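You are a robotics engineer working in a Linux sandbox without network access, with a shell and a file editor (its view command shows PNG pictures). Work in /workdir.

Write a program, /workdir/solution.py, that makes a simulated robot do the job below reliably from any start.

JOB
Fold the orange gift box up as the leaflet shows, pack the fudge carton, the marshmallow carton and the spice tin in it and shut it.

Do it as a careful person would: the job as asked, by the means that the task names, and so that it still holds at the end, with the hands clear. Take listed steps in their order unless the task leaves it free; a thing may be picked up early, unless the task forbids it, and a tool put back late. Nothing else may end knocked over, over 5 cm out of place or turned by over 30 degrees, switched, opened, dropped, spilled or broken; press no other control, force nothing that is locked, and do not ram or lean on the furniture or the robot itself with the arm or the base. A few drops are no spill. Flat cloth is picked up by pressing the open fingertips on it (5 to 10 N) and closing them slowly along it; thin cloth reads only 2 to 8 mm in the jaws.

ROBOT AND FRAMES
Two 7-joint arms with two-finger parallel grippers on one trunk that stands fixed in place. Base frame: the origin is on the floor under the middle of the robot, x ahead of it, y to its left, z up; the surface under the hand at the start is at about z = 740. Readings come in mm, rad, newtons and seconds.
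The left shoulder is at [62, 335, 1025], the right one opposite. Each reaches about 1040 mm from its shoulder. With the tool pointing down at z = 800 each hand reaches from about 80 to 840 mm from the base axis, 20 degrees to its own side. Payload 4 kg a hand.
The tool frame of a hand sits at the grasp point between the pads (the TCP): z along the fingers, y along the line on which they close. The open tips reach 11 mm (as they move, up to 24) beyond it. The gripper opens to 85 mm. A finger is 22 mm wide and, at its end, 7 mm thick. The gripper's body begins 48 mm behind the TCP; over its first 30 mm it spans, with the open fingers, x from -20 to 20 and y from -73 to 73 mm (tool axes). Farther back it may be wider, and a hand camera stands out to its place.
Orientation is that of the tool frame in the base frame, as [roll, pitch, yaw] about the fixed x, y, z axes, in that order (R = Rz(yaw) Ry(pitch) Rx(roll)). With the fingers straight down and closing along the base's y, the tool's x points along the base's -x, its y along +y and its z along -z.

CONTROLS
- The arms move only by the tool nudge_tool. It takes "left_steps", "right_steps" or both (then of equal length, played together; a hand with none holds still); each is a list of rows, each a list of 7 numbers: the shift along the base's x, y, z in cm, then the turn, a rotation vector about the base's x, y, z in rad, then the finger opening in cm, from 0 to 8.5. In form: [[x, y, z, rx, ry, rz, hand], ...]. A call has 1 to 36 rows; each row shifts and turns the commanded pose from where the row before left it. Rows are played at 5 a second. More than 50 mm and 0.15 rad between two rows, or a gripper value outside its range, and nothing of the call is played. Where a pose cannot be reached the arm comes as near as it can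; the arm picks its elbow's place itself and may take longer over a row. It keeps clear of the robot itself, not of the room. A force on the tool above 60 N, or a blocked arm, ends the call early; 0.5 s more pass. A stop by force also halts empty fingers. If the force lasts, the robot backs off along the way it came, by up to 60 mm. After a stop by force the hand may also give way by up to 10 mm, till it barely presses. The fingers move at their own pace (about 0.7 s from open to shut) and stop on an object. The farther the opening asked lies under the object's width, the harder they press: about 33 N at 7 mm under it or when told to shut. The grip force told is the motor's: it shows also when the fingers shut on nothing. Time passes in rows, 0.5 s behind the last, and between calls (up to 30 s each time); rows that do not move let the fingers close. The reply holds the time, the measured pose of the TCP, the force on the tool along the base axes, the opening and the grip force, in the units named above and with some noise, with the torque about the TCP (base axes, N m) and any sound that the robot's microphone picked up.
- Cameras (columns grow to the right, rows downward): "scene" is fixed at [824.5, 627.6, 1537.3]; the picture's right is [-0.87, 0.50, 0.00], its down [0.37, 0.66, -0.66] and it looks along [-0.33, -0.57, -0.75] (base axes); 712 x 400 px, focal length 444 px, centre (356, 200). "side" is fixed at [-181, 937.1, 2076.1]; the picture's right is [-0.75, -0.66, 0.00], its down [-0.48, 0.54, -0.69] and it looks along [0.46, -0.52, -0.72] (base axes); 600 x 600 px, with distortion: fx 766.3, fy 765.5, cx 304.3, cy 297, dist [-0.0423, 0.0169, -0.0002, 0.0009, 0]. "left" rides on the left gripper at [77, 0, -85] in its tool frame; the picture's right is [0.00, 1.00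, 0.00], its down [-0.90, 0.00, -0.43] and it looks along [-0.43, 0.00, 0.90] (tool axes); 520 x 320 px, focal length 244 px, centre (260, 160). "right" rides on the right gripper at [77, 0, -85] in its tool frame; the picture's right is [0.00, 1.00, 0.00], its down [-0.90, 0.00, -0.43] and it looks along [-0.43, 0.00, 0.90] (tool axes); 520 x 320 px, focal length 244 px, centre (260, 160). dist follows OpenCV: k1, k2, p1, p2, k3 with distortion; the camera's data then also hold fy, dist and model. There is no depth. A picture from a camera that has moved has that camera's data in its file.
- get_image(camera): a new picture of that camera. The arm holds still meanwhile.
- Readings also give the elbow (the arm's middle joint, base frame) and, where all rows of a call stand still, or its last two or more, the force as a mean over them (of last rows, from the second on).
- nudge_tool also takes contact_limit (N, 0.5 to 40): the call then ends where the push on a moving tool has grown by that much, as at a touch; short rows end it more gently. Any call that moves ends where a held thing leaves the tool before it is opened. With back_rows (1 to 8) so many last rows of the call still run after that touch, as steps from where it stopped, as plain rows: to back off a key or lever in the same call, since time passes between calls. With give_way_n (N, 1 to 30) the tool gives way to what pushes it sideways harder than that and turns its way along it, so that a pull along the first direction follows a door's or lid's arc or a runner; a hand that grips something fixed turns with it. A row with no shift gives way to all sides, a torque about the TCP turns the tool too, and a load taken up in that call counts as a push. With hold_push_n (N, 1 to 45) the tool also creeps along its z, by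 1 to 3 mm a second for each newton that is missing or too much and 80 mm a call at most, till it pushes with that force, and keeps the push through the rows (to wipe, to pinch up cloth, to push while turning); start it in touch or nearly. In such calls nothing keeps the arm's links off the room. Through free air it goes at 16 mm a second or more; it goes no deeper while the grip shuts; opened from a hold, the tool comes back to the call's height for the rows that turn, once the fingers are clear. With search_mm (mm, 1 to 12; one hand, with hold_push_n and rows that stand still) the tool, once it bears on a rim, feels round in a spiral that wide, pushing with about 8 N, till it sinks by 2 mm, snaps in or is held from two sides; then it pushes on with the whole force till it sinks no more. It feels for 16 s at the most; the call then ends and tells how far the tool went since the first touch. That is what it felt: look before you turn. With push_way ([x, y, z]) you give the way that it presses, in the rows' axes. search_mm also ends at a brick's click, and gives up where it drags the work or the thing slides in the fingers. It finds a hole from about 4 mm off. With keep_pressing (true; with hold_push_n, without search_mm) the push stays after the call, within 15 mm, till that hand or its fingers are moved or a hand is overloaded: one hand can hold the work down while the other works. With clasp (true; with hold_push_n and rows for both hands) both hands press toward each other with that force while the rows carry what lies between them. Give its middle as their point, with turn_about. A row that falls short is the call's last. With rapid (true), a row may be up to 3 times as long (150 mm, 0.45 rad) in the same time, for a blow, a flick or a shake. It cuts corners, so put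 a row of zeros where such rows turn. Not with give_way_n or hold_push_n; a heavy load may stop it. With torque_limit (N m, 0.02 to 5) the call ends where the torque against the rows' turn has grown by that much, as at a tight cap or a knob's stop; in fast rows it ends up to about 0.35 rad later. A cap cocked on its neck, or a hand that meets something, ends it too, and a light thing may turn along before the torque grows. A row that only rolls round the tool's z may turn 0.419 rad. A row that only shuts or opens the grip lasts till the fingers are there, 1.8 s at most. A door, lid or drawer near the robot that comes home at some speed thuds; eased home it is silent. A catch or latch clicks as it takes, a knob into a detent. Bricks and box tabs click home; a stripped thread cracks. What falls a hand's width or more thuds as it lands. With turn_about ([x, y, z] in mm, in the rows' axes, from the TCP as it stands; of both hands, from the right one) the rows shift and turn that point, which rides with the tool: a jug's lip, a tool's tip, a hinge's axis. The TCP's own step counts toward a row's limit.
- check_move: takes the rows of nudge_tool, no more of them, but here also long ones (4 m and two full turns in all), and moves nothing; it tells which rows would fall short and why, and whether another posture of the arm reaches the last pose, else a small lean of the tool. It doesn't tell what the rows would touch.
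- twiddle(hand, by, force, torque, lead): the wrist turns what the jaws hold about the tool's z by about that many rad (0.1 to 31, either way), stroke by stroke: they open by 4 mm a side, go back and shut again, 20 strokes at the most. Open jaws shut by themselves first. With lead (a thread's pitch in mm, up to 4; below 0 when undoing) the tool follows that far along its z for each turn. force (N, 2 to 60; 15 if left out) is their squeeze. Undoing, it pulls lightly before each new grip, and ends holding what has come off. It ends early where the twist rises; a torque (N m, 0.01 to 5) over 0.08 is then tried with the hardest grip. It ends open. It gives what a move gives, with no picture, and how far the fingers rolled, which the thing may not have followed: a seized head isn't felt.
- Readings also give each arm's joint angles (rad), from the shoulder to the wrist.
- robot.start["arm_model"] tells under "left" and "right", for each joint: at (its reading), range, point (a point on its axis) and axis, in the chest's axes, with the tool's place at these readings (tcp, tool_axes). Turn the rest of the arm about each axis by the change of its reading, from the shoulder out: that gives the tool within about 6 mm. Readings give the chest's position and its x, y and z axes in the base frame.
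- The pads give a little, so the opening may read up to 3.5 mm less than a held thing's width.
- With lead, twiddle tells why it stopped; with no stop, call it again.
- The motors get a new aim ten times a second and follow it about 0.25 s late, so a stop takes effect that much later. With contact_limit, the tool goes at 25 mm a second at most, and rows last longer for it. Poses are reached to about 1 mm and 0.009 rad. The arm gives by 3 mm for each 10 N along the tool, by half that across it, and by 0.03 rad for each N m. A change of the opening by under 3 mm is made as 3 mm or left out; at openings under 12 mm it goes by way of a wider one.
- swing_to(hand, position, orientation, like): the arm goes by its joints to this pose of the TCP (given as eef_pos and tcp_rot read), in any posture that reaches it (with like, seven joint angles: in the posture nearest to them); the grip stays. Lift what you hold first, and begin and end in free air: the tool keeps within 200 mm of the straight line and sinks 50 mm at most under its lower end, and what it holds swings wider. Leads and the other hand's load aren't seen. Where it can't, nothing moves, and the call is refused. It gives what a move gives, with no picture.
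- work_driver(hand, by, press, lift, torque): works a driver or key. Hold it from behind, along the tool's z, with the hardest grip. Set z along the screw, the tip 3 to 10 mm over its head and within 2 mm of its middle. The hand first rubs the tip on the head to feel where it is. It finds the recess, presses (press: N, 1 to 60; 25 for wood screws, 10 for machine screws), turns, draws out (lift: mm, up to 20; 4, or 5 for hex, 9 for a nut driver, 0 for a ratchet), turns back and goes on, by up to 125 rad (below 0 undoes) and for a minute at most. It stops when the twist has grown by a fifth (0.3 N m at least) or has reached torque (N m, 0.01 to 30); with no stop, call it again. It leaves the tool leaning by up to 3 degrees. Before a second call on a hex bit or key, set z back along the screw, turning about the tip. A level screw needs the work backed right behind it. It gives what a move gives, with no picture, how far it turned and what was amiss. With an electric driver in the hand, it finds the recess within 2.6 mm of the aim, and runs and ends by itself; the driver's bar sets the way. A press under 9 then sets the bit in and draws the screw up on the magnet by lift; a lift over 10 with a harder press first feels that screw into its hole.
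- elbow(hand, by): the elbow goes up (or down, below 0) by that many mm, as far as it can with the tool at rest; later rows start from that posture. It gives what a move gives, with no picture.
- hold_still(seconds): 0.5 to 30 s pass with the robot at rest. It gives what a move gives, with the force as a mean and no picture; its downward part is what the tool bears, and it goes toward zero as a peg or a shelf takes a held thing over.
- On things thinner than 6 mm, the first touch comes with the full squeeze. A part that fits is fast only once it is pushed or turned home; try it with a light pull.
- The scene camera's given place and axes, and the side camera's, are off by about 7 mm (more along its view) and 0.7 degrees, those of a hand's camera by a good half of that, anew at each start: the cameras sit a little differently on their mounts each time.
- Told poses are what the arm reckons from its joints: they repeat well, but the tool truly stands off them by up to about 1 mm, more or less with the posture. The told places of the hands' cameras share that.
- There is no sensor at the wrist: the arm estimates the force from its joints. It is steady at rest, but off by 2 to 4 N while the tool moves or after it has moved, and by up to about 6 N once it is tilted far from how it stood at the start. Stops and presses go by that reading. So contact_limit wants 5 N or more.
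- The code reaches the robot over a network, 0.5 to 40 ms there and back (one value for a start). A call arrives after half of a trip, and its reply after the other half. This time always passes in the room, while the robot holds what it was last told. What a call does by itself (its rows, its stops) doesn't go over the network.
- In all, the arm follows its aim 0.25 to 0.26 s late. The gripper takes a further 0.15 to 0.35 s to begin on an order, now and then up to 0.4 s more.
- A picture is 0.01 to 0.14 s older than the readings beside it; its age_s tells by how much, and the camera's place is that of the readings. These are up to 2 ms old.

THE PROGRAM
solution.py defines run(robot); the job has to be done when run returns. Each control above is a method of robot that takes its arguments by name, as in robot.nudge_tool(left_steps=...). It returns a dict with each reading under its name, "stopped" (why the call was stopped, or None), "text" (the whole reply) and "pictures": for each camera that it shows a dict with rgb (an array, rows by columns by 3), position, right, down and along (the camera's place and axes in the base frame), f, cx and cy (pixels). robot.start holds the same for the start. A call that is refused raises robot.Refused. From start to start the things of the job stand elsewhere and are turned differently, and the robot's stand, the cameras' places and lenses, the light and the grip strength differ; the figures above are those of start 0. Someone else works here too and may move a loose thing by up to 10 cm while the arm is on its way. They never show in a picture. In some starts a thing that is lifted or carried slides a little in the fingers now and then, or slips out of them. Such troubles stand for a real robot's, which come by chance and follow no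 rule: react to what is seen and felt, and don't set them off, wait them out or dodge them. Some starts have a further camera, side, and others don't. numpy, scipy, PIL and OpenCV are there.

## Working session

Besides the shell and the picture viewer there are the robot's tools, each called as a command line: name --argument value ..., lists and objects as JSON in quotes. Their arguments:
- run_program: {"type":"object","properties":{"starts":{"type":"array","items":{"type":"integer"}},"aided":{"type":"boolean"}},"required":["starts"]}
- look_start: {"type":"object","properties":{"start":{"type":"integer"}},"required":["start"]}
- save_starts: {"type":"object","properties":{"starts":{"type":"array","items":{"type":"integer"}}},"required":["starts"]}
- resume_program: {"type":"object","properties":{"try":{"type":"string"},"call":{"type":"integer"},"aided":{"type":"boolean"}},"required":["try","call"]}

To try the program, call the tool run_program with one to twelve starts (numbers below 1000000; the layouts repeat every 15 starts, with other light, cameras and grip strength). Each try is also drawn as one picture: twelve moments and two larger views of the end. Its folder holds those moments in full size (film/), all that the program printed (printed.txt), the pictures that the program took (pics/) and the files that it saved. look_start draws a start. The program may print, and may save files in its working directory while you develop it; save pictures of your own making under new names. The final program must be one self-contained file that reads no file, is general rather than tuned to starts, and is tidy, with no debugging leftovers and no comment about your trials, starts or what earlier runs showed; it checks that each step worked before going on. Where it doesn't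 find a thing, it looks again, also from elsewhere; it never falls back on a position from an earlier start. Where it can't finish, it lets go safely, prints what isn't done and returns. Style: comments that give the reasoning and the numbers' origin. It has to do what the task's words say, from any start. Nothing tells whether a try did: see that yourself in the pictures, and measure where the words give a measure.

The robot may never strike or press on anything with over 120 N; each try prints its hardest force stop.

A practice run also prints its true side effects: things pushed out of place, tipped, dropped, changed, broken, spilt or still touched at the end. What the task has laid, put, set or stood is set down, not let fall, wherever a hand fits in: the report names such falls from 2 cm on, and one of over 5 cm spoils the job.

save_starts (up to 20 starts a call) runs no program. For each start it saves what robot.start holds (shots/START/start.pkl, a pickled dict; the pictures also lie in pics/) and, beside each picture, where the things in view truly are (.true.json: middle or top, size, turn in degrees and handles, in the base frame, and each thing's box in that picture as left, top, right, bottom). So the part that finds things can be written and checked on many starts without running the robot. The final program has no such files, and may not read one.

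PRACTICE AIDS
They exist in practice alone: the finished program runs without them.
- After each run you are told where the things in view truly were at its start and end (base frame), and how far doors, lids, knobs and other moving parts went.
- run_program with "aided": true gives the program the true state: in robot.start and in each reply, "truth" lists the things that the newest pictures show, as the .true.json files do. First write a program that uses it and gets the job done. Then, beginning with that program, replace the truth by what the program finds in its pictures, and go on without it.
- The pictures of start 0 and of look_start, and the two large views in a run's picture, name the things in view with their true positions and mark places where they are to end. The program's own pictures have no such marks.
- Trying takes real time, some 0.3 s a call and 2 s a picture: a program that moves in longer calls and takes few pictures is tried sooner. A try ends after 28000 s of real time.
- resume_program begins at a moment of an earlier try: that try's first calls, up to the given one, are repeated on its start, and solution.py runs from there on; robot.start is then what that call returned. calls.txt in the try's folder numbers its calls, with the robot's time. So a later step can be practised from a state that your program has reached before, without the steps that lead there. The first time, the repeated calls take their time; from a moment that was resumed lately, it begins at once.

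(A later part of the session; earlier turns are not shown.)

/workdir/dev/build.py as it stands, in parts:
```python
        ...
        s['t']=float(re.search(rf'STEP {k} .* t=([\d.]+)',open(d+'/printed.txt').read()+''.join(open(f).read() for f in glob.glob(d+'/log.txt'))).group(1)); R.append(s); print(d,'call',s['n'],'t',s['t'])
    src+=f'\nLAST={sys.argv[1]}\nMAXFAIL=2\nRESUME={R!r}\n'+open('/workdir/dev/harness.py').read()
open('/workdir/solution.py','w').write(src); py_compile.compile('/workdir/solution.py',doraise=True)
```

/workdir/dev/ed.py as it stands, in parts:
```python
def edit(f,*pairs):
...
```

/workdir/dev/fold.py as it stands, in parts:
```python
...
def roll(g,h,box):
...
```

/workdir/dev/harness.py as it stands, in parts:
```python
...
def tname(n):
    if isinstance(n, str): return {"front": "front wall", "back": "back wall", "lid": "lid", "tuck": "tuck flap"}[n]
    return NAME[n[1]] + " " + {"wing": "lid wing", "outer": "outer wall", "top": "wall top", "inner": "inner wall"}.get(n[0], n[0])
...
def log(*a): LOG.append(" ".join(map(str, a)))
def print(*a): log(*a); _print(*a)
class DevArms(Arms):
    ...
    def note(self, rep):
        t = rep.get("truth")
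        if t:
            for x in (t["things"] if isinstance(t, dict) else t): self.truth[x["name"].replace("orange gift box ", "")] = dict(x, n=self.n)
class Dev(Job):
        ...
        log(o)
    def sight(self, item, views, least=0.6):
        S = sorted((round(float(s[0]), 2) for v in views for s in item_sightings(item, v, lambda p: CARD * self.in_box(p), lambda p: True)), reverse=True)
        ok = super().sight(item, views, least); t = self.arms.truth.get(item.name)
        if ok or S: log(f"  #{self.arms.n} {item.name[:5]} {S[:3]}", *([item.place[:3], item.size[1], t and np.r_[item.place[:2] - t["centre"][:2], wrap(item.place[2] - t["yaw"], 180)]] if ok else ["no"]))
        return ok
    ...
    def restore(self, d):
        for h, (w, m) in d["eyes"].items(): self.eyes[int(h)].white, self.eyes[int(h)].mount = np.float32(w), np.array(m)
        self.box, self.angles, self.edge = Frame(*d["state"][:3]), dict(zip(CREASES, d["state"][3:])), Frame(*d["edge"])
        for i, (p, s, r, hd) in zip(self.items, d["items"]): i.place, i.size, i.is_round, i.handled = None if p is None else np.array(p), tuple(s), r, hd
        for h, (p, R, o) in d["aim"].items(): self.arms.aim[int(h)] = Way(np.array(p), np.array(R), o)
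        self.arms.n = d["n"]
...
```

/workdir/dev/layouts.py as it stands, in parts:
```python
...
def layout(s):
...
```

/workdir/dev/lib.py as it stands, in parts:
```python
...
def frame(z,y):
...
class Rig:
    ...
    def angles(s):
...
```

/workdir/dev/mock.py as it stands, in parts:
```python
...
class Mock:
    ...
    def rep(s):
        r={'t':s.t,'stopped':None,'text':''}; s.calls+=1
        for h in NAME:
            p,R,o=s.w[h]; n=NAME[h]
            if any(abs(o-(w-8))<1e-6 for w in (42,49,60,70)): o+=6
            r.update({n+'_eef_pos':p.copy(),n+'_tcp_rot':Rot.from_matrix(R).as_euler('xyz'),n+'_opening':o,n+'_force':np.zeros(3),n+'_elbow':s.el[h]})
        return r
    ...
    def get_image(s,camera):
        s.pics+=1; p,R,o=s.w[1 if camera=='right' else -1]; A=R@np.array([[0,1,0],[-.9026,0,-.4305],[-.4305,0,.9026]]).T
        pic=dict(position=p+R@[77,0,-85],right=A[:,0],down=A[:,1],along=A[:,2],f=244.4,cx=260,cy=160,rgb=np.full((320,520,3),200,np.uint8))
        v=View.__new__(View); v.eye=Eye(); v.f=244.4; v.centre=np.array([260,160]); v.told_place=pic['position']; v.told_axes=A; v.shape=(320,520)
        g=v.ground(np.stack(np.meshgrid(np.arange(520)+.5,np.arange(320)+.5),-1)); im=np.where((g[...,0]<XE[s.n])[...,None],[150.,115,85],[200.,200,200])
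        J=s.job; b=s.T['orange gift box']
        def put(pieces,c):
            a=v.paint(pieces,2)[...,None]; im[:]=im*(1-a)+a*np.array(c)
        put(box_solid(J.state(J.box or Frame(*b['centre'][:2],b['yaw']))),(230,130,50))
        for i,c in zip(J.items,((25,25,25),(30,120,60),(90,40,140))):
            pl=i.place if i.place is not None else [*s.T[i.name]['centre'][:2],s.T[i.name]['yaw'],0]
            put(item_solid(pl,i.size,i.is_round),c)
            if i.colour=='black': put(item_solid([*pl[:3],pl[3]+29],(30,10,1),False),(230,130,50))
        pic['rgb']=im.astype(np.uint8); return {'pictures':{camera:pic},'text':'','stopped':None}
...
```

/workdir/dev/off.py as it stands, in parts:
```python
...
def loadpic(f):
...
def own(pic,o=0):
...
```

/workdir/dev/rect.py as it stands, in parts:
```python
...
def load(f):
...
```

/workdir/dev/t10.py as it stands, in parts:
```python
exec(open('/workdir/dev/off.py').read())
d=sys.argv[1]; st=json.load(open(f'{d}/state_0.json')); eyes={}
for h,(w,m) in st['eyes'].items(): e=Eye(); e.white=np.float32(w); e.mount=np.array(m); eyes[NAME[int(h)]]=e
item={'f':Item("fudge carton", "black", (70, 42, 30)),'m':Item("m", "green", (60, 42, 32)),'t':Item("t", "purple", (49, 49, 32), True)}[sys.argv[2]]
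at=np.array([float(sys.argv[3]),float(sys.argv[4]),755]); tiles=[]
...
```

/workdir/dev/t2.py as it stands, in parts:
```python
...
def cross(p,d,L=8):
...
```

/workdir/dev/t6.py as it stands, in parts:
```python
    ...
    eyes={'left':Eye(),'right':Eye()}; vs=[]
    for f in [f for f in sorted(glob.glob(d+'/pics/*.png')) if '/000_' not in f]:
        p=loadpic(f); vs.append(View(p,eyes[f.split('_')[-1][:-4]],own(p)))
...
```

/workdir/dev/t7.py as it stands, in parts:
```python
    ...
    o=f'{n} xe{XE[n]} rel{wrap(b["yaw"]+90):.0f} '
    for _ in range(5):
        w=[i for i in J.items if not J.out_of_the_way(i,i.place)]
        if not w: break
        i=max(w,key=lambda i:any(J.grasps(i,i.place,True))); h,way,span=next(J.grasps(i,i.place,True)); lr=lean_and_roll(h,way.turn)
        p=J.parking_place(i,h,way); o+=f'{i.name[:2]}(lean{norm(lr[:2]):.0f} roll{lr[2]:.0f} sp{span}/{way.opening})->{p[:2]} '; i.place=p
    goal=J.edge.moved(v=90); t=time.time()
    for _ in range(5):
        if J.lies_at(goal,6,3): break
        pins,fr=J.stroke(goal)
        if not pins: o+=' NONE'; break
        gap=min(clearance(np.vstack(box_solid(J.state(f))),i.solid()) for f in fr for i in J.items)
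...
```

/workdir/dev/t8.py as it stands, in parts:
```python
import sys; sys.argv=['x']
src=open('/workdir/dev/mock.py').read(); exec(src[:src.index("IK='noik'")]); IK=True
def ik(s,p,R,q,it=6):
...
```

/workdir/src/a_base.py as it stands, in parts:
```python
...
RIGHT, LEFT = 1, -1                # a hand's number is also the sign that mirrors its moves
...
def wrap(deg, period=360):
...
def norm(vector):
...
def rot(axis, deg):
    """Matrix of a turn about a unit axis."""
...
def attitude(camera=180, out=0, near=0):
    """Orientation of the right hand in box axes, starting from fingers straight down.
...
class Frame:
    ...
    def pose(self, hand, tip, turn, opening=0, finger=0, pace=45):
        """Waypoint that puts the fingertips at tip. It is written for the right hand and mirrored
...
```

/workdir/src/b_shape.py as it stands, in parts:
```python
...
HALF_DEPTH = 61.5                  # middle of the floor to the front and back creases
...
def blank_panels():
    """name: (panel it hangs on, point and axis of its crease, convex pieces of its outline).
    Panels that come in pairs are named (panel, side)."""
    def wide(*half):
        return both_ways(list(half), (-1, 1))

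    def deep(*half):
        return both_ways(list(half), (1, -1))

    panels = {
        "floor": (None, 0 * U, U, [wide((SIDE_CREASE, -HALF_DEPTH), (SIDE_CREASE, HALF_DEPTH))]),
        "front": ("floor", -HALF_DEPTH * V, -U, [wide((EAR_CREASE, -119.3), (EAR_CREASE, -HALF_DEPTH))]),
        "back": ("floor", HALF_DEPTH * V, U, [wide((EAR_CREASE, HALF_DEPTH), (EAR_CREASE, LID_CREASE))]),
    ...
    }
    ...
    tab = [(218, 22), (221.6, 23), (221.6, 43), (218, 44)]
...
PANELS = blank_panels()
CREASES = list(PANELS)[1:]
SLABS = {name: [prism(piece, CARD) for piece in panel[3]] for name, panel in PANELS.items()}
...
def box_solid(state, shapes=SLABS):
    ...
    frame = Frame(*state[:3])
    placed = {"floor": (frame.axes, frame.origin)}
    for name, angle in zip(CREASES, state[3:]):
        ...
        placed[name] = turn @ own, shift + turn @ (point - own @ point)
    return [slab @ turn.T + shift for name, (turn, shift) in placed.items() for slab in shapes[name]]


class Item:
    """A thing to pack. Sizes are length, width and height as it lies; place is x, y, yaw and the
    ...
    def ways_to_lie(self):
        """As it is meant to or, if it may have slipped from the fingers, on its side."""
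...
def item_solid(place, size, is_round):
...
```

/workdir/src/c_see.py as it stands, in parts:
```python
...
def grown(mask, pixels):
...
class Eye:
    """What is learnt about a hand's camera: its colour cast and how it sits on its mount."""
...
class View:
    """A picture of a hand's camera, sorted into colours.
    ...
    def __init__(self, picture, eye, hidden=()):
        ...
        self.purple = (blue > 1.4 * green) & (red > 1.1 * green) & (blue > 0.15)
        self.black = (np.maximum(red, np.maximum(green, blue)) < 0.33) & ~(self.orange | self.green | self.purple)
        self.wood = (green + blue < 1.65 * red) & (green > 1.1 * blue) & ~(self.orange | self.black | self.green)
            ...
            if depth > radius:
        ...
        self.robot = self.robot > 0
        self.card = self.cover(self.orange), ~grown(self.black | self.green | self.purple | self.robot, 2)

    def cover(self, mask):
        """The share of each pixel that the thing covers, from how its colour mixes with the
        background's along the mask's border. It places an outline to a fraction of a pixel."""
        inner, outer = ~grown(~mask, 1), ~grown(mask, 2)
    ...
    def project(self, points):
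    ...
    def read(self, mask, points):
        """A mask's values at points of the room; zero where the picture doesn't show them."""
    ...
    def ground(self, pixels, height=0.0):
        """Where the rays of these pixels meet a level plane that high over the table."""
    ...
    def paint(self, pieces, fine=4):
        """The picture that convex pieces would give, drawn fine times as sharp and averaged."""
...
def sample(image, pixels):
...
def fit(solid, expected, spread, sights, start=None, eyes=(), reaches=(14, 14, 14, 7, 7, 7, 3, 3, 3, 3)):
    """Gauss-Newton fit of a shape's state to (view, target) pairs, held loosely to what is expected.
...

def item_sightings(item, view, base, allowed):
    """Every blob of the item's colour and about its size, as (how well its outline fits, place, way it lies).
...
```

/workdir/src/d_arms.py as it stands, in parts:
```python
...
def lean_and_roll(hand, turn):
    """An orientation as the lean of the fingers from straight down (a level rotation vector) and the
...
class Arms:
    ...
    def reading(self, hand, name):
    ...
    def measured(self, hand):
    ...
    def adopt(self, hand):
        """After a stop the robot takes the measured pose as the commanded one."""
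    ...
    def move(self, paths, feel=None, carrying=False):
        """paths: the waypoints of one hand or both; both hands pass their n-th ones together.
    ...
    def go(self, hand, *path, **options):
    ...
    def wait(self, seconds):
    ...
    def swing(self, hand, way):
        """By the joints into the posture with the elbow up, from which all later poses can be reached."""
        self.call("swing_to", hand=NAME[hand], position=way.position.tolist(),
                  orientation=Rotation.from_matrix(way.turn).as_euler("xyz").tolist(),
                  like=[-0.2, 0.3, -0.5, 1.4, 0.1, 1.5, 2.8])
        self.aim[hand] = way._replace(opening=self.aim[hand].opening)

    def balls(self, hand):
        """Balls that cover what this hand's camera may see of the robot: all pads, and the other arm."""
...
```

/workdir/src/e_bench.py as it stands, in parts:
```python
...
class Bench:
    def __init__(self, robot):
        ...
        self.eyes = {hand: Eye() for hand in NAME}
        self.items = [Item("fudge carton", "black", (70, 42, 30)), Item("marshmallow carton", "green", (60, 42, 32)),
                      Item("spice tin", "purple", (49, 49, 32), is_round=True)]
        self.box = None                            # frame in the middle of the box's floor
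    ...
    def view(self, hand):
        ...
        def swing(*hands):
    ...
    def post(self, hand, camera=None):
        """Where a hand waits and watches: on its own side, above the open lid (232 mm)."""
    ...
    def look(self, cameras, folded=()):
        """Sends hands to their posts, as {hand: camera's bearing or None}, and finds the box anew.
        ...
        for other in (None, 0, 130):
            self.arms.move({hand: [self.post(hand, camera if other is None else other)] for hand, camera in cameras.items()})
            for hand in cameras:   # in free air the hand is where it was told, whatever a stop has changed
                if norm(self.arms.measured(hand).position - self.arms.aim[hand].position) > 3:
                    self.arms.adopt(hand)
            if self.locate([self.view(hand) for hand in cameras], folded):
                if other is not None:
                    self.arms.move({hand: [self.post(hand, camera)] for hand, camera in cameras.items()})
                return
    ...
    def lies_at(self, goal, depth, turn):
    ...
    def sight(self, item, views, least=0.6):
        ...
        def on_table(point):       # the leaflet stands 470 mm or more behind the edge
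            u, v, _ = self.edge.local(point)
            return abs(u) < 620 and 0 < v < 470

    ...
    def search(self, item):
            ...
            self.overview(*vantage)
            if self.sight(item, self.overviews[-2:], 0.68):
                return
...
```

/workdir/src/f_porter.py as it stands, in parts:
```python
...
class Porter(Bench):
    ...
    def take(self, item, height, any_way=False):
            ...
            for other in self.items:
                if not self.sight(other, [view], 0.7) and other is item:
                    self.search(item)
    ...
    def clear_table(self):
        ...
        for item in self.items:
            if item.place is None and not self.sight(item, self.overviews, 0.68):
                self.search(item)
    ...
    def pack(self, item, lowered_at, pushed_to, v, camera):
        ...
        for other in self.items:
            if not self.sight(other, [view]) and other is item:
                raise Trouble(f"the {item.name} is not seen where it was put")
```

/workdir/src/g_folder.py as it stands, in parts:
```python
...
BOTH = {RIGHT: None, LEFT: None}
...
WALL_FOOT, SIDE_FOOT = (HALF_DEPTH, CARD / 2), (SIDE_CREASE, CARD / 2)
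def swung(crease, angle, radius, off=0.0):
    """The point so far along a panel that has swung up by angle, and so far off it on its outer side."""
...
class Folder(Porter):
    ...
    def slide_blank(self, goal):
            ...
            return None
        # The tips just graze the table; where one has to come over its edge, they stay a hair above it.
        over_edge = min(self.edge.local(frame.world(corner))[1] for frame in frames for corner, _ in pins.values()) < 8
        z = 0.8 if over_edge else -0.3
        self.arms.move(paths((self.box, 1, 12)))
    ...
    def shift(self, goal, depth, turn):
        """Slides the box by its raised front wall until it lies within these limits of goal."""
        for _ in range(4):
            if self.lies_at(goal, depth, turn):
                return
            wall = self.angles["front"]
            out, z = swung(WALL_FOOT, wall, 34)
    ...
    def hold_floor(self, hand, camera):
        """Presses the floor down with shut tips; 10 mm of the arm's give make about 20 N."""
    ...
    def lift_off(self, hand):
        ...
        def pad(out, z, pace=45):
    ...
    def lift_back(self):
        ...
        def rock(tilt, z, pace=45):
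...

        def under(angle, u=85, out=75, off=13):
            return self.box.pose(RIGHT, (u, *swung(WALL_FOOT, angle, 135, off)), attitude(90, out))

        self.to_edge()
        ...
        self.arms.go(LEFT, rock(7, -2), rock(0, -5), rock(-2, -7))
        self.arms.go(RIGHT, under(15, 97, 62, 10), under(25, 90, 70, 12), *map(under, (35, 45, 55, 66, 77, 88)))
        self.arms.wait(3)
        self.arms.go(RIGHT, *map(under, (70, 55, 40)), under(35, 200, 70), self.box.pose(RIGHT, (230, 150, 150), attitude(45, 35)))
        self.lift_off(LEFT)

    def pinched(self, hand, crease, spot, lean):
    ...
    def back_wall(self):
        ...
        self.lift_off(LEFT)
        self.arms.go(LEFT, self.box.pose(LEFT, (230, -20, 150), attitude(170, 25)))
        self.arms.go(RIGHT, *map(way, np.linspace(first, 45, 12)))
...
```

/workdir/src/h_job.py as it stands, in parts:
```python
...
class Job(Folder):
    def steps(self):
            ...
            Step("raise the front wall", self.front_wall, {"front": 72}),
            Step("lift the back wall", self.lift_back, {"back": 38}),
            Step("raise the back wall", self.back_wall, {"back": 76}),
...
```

```bash
cd /workdir; cat > dev/items2.py <<'EOF'
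def edges_of(view):
    light = cv2.GaussianBlur(np.log(view.rgb + 0.1), (0, 0), 0.8)
    across, down = (cv2.Sobel(light, cv2.CV_32F, *order, scale=1 / 8) for order in ((1, 0), (0, 1)))
    return np.dstack([(a * b).mean(2) for a, b in ((across, across), (across, down), (down, down))]) * ~view.robot[..., None]

def edge_scores(view, places, size, is_round, g0=0.03):
    ring = item_solid((0, 0, 0, 0), size, is_round)[0]
    corners = ring[:len(ring) // 2]
    along = np.roll(corners, -1, 0) - corners
    shares = [0.5] if is_round else np.linspace(0.08, 0.92, 7)
    points, along = np.vstack([corners + s * along for s in shares]), np.vstack([along / np.linalg.norm(along, axis=1, keepdims=True)] * len(shares))
    turns = Rotation.from_euler("z", places[:, 2:3], degrees=True).as_matrix().transpose(0, 2, 1)
    points, along = points @ turns + places[:, None, [0, 1, 3]], along @ turns
    facing = (np.cross(along, Z) * (view.told_place - points)).sum(2) > 0
    total = 0
    for height, shown in ((size[2], 1), (0, facing)):
        pixels = view.project(points + height * Z)
        x, y = np.moveaxis(view.project(points + height * Z + along) - pixels, -1, 0)
        xx, xy, yy = np.moveaxis(sample(view.edges, pixels), -1, 0)
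        step = np.sqrt((((xx - yy) * (y * y - x * x) - 4 * xy * x * y) / (x * x + y * y + 1e-9)).clip(0))
        total = total + (shown * step / (step + g0)).sum(1)
    return total / (points.shape[1] + facing.sum(1))

def sightings2(item, view, base, allowed):
    mask = getattr(view, item.colour)
    count, labels, boxes, centres = cv2.connectedComponentsWithStats(grown(mask & ~view.robot, 1).astype(np.uint8))
    out = []
    for label in range(1, count):
        middle = view.ground(centres[label], 25)
        pixel = norm(middle - view.told_place) / view.f
        if not allowed(middle) or not 150 < boxes[label, 4] * pixel ** 2 < 9000 or pixel > 2.6:
            continue
        for lie in item.ways_to_lie():
            place = np.array([*middle[:2], 0, base(middle)])
            for step, count, turn, turns in ((3, 7, 7.5, 12), (1, 3, 1.5, 4), (0.4, 2, 0.6, 2)):
                steps = step * np.arange(-count, count + 1)
                places = place + np.array(list(itertools.product(steps, steps, turn * np.arange(-turns, turns + 1) if not lie[1] else [0], [0])))
                scores = edge_scores(view, places, *lie)
                place = places[scores.argmax()]
            inside = view.paint(item_solid(place, *lie), 1) > 0
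            out.append((scores.max(), place, lie, [round(float(m[inside].mean()), 2) for m in (view.warm, view.orange, view.green, view.purple, view.black)]))
    return out
EOF
cat > dev/t11.py <<'EOF'
exec(open('/workdir/dev/off.py').read()); exec(open('/workdir/dev/items2.py').read())
sys.path.insert(0,'dev'); from layouts import layout
XE=[340,391,342,390,437,392,482,280,489,339,290,295,437,320,335]
items=[Item("fudge carton","warm",(70,42,30)),Item("marshmallow carton","green",(60,42,32)),Item("spice tin","purple",(49,49,32),True)]
res=[]; t0=time.time()
for d in sorted(glob.glob('runs/03[78]_*')+glob.glob('runs/040*')):
    n=int(d.split('start')[1]); T=layout(n%15); b=T['orange gift box']; eyes={'left':Eye(),'right':Eye()}; vs=[]
    F=[f for f in sorted(glob.glob(d+'/pics/*.png')) if '/000_' not in f][:6 if '040' in d else 99]
    if d.endswith('040_start3'): F=[f for f in sorted(glob.glob(d+'/pics/*.png')) if '/000_' not in f and int(f.split('/')[-1][:3])<46]
    for f in F:
        p=loadpic(f); v=View(p,eyes[f.split('_')[-1][:-4]],own(p)); v.file=f; vs.append(v)
        r,g,bl=cv2.GaussianBlur(v.rgb,(0,0),.7).transpose(2,0,1); v.warm=(r>1.2*bl)&(r>1.1*g)&(r>.15); v.edges=edges_of(v)
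    fit(box_solid,np.r_[b['centre'][:2],b['yaw'],np.zeros(len(CREASES))],np.r_[50,50,20,np.zeros(len(CREASES))],[(v,v.card) for v in vs[:6]],eyes=list(eyes.values()))
    for it in items:
        t=T.get(it.name)
        if not t: continue
        for v in vs:
            c=v.project(np.array(t['centre'],float)); vis=25<c[0]<495 and 25<c[1]<295 and not v.robot[int(c[1]),int(c[0])] and norm(v.told_place-t['centre'])<600
            S=sightings2(it,v,lambda p:0,lambda p:abs(p[1])<620 and 0<p[0]-XE[n%15]<470); hit=False
            for s,pl,lie,st in S:
                e=norm(pl[:2]-t['centre'][:2]); a=0 if it.is_round else abs(wrap(pl[2]-t['yaw'],180)); hit|=e<8
                res.append(dict(f=v.file,item=it.name[0],s=s,e=e,a=a,st=st,pl=pl,c=c))
            if vis and not hit: res.append(dict(f=v.file,item=it.name[0],s=0,e=-1,a=0,st=None,c=c))
pickle.dump(res,open('/tmp/res.pkl','wb')); print(time.time()-t0)
for k in 'fms':
    R=[r for r in res if r['item']==k]; G=[r for r in R if 0<=r['e']<6 and r['a']<8]; B=[r for r in R if r['e']>=6 or r['a']>=8]
    print(k,'good',len(G),'score pct',np.percentile([r['s'] for r in G],[0,10,50,100]),'err',np.percentile([r['e'] for r in G],[50,90,100]),'ang',np.percentile([r['a'] for r in G],[50,90,100]))
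    print('  stats min/max',np.min([r['st'] for r in G],0),np.max([r['st'] for r in G],0))
    print('  bad',len(B)); 
    for r in sorted(B,key=lambda r:-r['s'])[:8]: print('    ',r['f'][5:],round(r['s'],2),round(r['e']),round(r['a']),r['st'])
    print('  missed',[r['f'][9:].replace('pics/','') for r in R if r['e']<0])
EOF
python dev/t11.py
```

```text
57.635249853134155
f good 35 score pct [0.41 0.57 0.84 0.91] err [1.64 2.92 4.11] ang [0.6  1.58 2.1 ]
  stats min/max [0.04 0.   0.   0.   0.  ] [0.74 0.27 0.   0.   0.68]
  bad 152
     040_start3/pics/041_right.png 0.67 37 37 [0.15, 0.0, 0.0, 0.0, 0.29]
     038_start27/pics/005_right.png 0.61 432 43 [0.41, 0.27, 0.0, 0.0, 0.02]
     040_start3/pics/041_right.png 0.6 18 14 [0.15, 0.0, 0.0, 0.0, 0.25]
     037_start20/pics/005_right.png 0.59 641 7 [0.04, 0.0, 0.0, 0.44, 0.0]
     037_start16/pics/006_left.png 0.55 78 3 [0.14, 0.0, 0.0, 0.0, 0.56]
     040_start7/pics/013_left.png 0.55 411 38 [0.04, 0.0, 0.0, 0.0, 0.16]
     040_start7/pics/009_right.png 0.55 626 20 [0.04, 0.01, 0.0, 0.53, 0.0]
     037_start16/pics/005_right.png 0.54 805 41 [0.04, 0.0, 0.0, 0.45, 0.0]
  missed []
m good 33 score pct [0.37 0.55 0.77 0.88] err [1.21 3.71 4.52] ang [0.5  1.48 4.1 ]
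  stats min/max [0.   0.   0.36 0.   0.  ] [0.02 0.   0.75 0.   0.34]
  bad 7
     040_start3/pics/041_right.png 0.68 59 0 [0.0, 0.0, 0.34, 0.0, 0.0]
     038_start23/pics/012_right.png 0.43 51 62 [0.05, 0.01, 0.11, 0.0, 0.24]
     037_start16/pics/005_right.png 0.36 21 88 [0.0, 0.0, 0.21, 0.0, 0.0]
     038_start27/pics/009_right.png 0.3 56 14 [0.03, 0.0, 0.05, 0.0, 0.01]
     038_start25/pics/010_left.png 0.27 4 89 [0.0, 0.0, 0.56, 0.0, 0.0]
     038_start25/pics/013_left.png 0.27 9 33 [0.0, 0.0, 0.51, 0.0, 0.01]
     038_start24/pics/012_right.png 0.26 48 64 [0.09, 0.03, 0.07, 0.0, 0.46]
  missed ['start27/012_right.png']
s good 21 score pct [0.32 0.63 0.79 0.83] err [1.8  3.4  4.77] ang [0. 0. 0.]
  stats min/max [0.03 0.   0.   0.53 0.  ] [0.07 0.02 0.   0.77 0.01]
  bad 1
     038_start24/pics/005_right.png 0.3 15 0 [0.04, 0.0, 0.0, 0.27, 0.05]
  missed []
```

```bash
cd /workdir; cat > dev/t12.py <<'EOF'
import pickle,cv2,numpy as np
R=pickle.load(open('/tmp/res.pkl','rb')); tiles=[]
G=[r for r in R if 0<=r['e']<6 and r['a']<8 and r['s']<.68]+[r for r in R if r['item']=='m' and 0<=r['e']<10 and r['a']>8]
for r in G[:24]:
    im=np.pad(cv2.imread(r['f']),((60,60),(60,60),(0,0))); c=r['c'].astype(int).clip(0,[519,319])
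    t=cv2.resize(im[c[1]+15:c[1]+105,c[0]+15:c[0]+105],(180,180),interpolation=cv2.INTER_CUBIC); cv2.putText(t,f"{r['item']} {r['s']:.2f} e{r['e']:.0f} a{r['a']:.0f}",(2,12),0,.45,(0,0,255)); tiles.append(t)
tiles+=[tiles[0]*0]*(-len(tiles)%6)
cv2.imwrite('pics/items.png',np.vstack([np.hstack(tiles[i:i+6]) for i in range(0,len(tiles),6)]))
EOF
python dev/t12.py
```

```text
(no output)
```

View /workdir/pics/items.png

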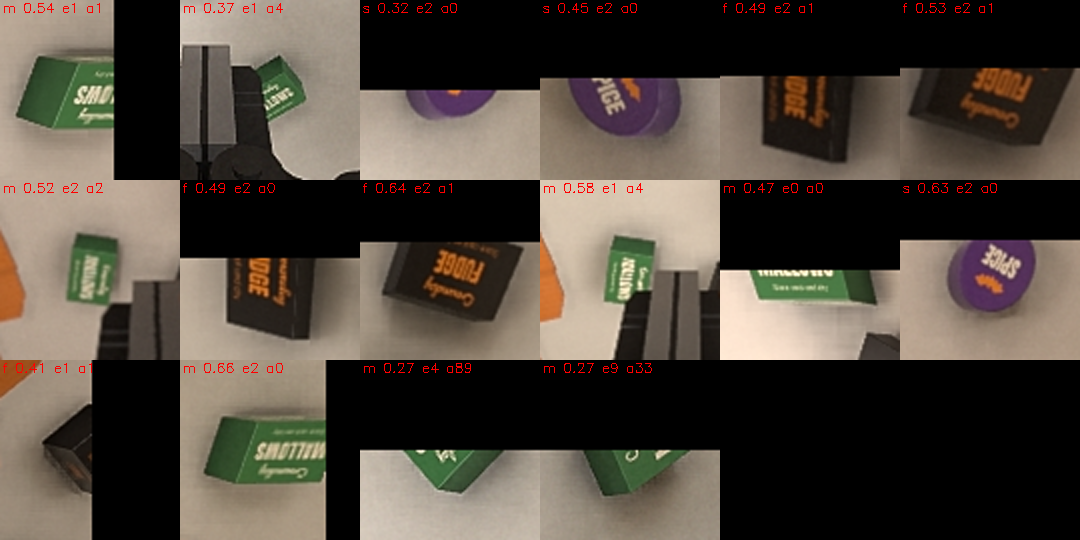

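```bash
cd /workdir; python - <<'EOF'
import sys; sys.path.insert(0,'dev'); from ed import edit
s=open('src/c_see.py').read(); i=s.index('def item_sightings')
s=s[:i]+'''def edge_scores(view, places, size, is_round):
    """For each place, how much of the thing's top and near bottom edges falls on sharp steps in the picture."""
    prism_corners = item_solid((0, 0, 0, 0), size, is_round)[0]
    corners = prism_corners[:len(prism_corners) // 2]
    sides, shares = np.roll(corners, -1, 0) - corners, [0.5] if is_round else np.linspace(0.08, 0.92, 7)
    turns = Rotation.from_euler("z", -places[:, 2:3], degrees=True).as_matrix()
    points = np.vstack([corners + share * sides for share in shares]) @ turns + places[:, None, [0, 1, 3]]
    along = np.vstack([sides / 50] * len(shares)) @ turns
    # In the box, its walls may hide the bottom edges.
    facing = ((np.cross(along, Z) * (view.told_place - points)).sum(2) > 0) & (places[:, 3:] == 0)
    total = 0
    for height, shown in ((size[2], True), (0, facing)):
        pixels = view.project(points + height * Z)
        x, y = np.moveaxis(view.project(points + height * Z + along) - pixels, -1, 0)
        xx, xy, yy = np.moveaxis(sample(view.slopes, pixels), -1, 0)
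        # The slope across the edge less that along it; soft shadows stay under 3 % a pixel.
        step = np.sqrt((((xx - yy) * (y * y - x * x) - 4 * xy * x * y) / (x * x + y * y + 1e-9)).clip(0))
        total = total + (shown * step / (step + 0.03)).sum(1)
    return total / (points.shape[1] + facing.sum(1))


def item_sightings(item, view, base, allowed):
    """Fits the item round every patch of its colour; gives (score, place, way it lies) for each.
    The things are glossy, so the colour only tells where to try, and the edges decide.
    base(point) is the height of what lies under a point; allowed(point) says where to look at all."""
    patches = grown(getattr(view, item.colour) & ~view.robot, 1).astype(np.uint8)
    _, _, boxes, centres = cv2.connectedComponentsWithStats(patches)
    sightings = []
    for area, middle in zip(boxes[1:, 4], view.ground(centres[1:], 25)):
        pixel = norm(middle - view.told_place) / view.f                # mm to a pixel there
        if not (allowed(middle) and pixel < 2.2 and 150 < area * pixel ** 2 < 9000):
            continue
        for handicap, lie in zip((0, 0.03), item.ways_to_lie()):
            place = np.array([*middle[:2], 0, base(middle)])
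            for step, steps, turn, turns in ((3, 7, 7.5, 12), (1, 3, 1.5, 4), (0.4, 2, 0.6, 2)):
                shifts, yaws = step * np.arange(-steps, steps + 1), [0] if lie[1] else turn * np.arange(-turns, turns + 1)
                places = place + list(itertools.product(shifts, shifts, yaws, [0]))
                scores = edge_scores(view, places, *lie)
                place = places[scores.argmax()]
            inside = view.paint(item_solid(place, *lie), 1) > 0
            others = [colour for colour in ("green", "purple") if colour != item.colour]
            if view.orange[inside].mean() < 0.6 and all(getattr(view, colour)[inside].mean() < 0.1 for colour in others):
                sightings.append((scores.max() - handicap, place, lie))
    return sightings
'''
open('src/c_see.py','w').write(s)
edit('src/c_see.py',
('''        self.black = (np''','''        self.warm = (red > 1.2 * blue) & (red > 1.1 * green) & (red > 0.15)   # the fudge's lettering, also in glare
        self.black = (np'''),
('''        self.card = self.cover(self.orange), ~grown(self.black | self.green | self.purple | self.robot, 2)
''','''        self.card = self.cover(self.orange), ~grown(self.black | self.green | self.purple | self.robot, 2)
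        light = cv2.GaussianBlur(np.log(self.rgb + 0.1), (0, 0), 0.8)
        x, y = (cv2.Sobel(light, cv2.CV_32F, *order, scale=1 / 8) for order in ((1, 0), (0, 1)))
        self.slopes = np.dstack([product.mean(2) * ~self.robot for product in (x * x, x * y, y * y)])
'''))
edit('src/b_shape.py',
('''        "floor": (None, 0 * U, U,''','''        "floor": ("table", HALF_DEPTH * V, -U,'''),
('''    Panels that come in pairs are named (panel, side)."""''','''    Panels that come in pairs are named (panel, side). The floor's angle is that by which the box has tipped back."""'''),
('CREASES = list(PANELS)[1:]','CREASES = list(PANELS)'),
('placed = {"floor": (frame.axes, frame.origin)}','placed = {"table": (frame.axes, frame.origin)}'),
('for name, (turn, shift) in placed.items() for slab in shapes[name]]','for name, (turn, shift) in placed.items() for slab in shapes.get(name, ())]'))
edit('src/e_bench.py',('"black", (70','"warm", (70'),
('def sight(self, item, views, least=0.6):','def sight(self, item, views, least=0.66):'),
('self.sight(item, self.overviews[-2:], 0.68)','self.sight(item, self.overviews[-2:])'),
('return abs(u) < 620 and 0 < v < 470','return abs(u) < 620 and 0 < v < 500'),
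('''            self.arms.move({hand: [self.post(hand, camera if other is None else other)] for hand, camera in cameras.items()})
            for hand in cameras:   # in free air the hand is where it was told, whatever a stop has changed
                if norm(self.arms.measured(hand).position - self.arms.aim[hand].position) > 3:
                    self.arms.adopt(hand)
''','''            self.arms.settle({hand: self.post(hand, camera if other is None else other) for hand, camera in cameras.items()})
'''),
('''                    self.arms.move({hand: [self.post(hand, camera)] for hand, camera in cameras.items()})''','''                    self.arms.settle({hand: self.post(hand, camera) for hand, camera in cameras.items()})'''))
edit('src/d_arms.py',
('''        """By the joints into the posture with the elbow up, from which all later poses can be reached."""
''','''        """By the joints into the posture with the elbow up and outward, from which all later poses can be reached."""
'''),
('like=[-0.2, 0.3, -0.5, 1.4, 0.1, 1.5, 2.8])','like=[-0.5, 0.5, -0.8, 1.7, -0.2, 1.1, math.radians(lean_and_roll(hand, way.turn)[2])])'),
('''    def balls(self, hand):''','''    def settle(self, ways):
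        """Takes hands to places in free air. An arm whose shoulder or wrist has gone through its straight
        position on the way would run into its joints' ends later, so it is swung back."""
        try:
            self.move({hand: [way] for hand, way in ways.items()})
        except Trouble as trouble:
            if "reach" not in str(trouble):
                raise
        for hand, way in ways.items():
            joints = self.reading(hand, "joint angles")
            if min(joints[1], joints[5]) < 0.1 or abs(joints[2]) > 1.8 or norm(self.measured(hand).position - way.position) > 3:
                self.swing(hand, way)

    def balls(self, hand):'''))
edit('src/f_porter.py',('self.sight(other, [view], 0.7)','self.sight(other, [view])'),('self.sight(item, self.overviews, 0.68)','self.sight(item, self.overviews)'))
edit('src/g_folder.py',
("        # The tips just graze the table; where one has to come over its edge, they stay a hair above it.","        # Tips that don't bear on the table ride up on the card; but one that has to come over its edge must clear it."),
("z = 0.8 if over_edge else -0.3","z = 0.6 if over_edge else -1.3"),
('''        for _ in range(4):
            if self.lies_at(goal, depth, turn):
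                return
''','''        for _ in range(5):
            if self.angles["floor"] > 8:                              # the lid outweighs the rest until it is well up
                self.hold_floor(LEFT, 90)
                self.lift_off(LEFT)
                self.angles["floor"] = 0
                self.look(BOTH, ["floor", "back"])
                continue
            if self.lies_at(goal, depth, turn):
                return
'''),
('''        def under(angle, u=85, out=75, off=13):
            return self.box.pose(RIGHT, (u, *swung(WALL_FOOT, angle, 135, off)), attitude(90, out))
''','''        def under(angle, u=82, out=75, off=11):   # the tip leads, so that the knuckles don't bend the wing
            return self.box.pose(RIGHT, (u, *swung(WALL_FOOT, angle, 135, off)), rot(Z, np.clip(angle / 3 - 5, 0, 18)) @ attitude(90, out))
'''),
('*map(under, (35, 45, 55, 66, 77, 88)))\n        self.arms.wait(3)','*map(under, (35, 45, 55, 65, 75, 84, 92)))\n        self.arms.wait(4)'),
('''attitude(45, 35)))
        self.lift_off(LEFT)
''','''attitude(45, 35)))
        self.arms.go(LEFT, rock(0, 6, 6), rock(0, 16)._replace(opening=30), rock(0, 110)._replace(opening=30))
'''),
('self.box.pose(LEFT, (230, -20, 150), attitude(170, 25))','self.box.pose(LEFT, (210, -20, 170), attitude(130, 25))'))
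edit('src/h_job.py',('{"back": 38}','{"back": 42, "floor": 0}'))
edit('dev/harness.py',('{"front": "front wall",','{"floor": "-", "front": "front wall",'),('def sight(self, item, views, least=0.6)','def sight(self, item, views, least=0.66)'),
('dict(zip(CREASES, d["state"][3:]))','dict(zip(CREASES, [0.0] * (len(CREASES) + 3 - len(d["state"])) + d["state"][3:]))'))
edit('dev/mock.py',("i.colour=='black'","i.colour=='warm'"),("n+'_elbow':s.el[h]}","n+'_elbow':s.el[h],n+'_joint angles':s.q[h]}"))
EOF
python dev/mock.py 3 2>&1 | tail -20; python dev/build.py 16
```

```text
The box is folded, packed and shut.
3 xe 390 t 479 calls 249 pics 82 cpu 64
     ('poise', 1030, 'left') (0.0, 'j7', 0.1, 465)
     ('back_wall', 1113, 'right') (0.0, 'j4', 0.1, 273)
     ('poise', 1030, 'right') (0.0, 'j7', 0.09, 472)
     ('settle', 561, 'right') (5.6, 'j7', 0.02, 423)
     ('ears', 1131, 'right') (1.2, 'j7', 0.02, 442)
     ('settle', 561, 'left') (5.5, 'j7', 0.02, 423)
     ('ears', 1131, 'left') (1.2, 'j7', 0.02, 442)
     ('outer_wall', 1158, 'left') (1.0, 'j7', 0.05, 408)
     ('outer_wall', 1158, 'right') (1.0, 'j7', 0.05, 408)
     ('inner_wall', 1195, 'right') (2.3, 'j7', 0.02, 506)
     ('inner_wall', 1201, 'right') (1.0, 'j7', 0.3, 508)
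     ('inner_wall', 1215, 'left') (1.0, 'j7', 0.09, 483)
     ('inner_wall', 1195, 'left') (2.3, 'j7', 0.02, 506)
     ('inner_wall', 1201, 'left') (1.0, 'j7', 0.3, 508)
     ('inner_wall', 1215, 'right') (1.0, 'j7', 0.09, 483)
     ('wing', 1252, 'right') (1.0, 'j7', 0.09, 509)
     ('shut', 1275, 'left') (0.0, 'j7', 0.1, 472)
```

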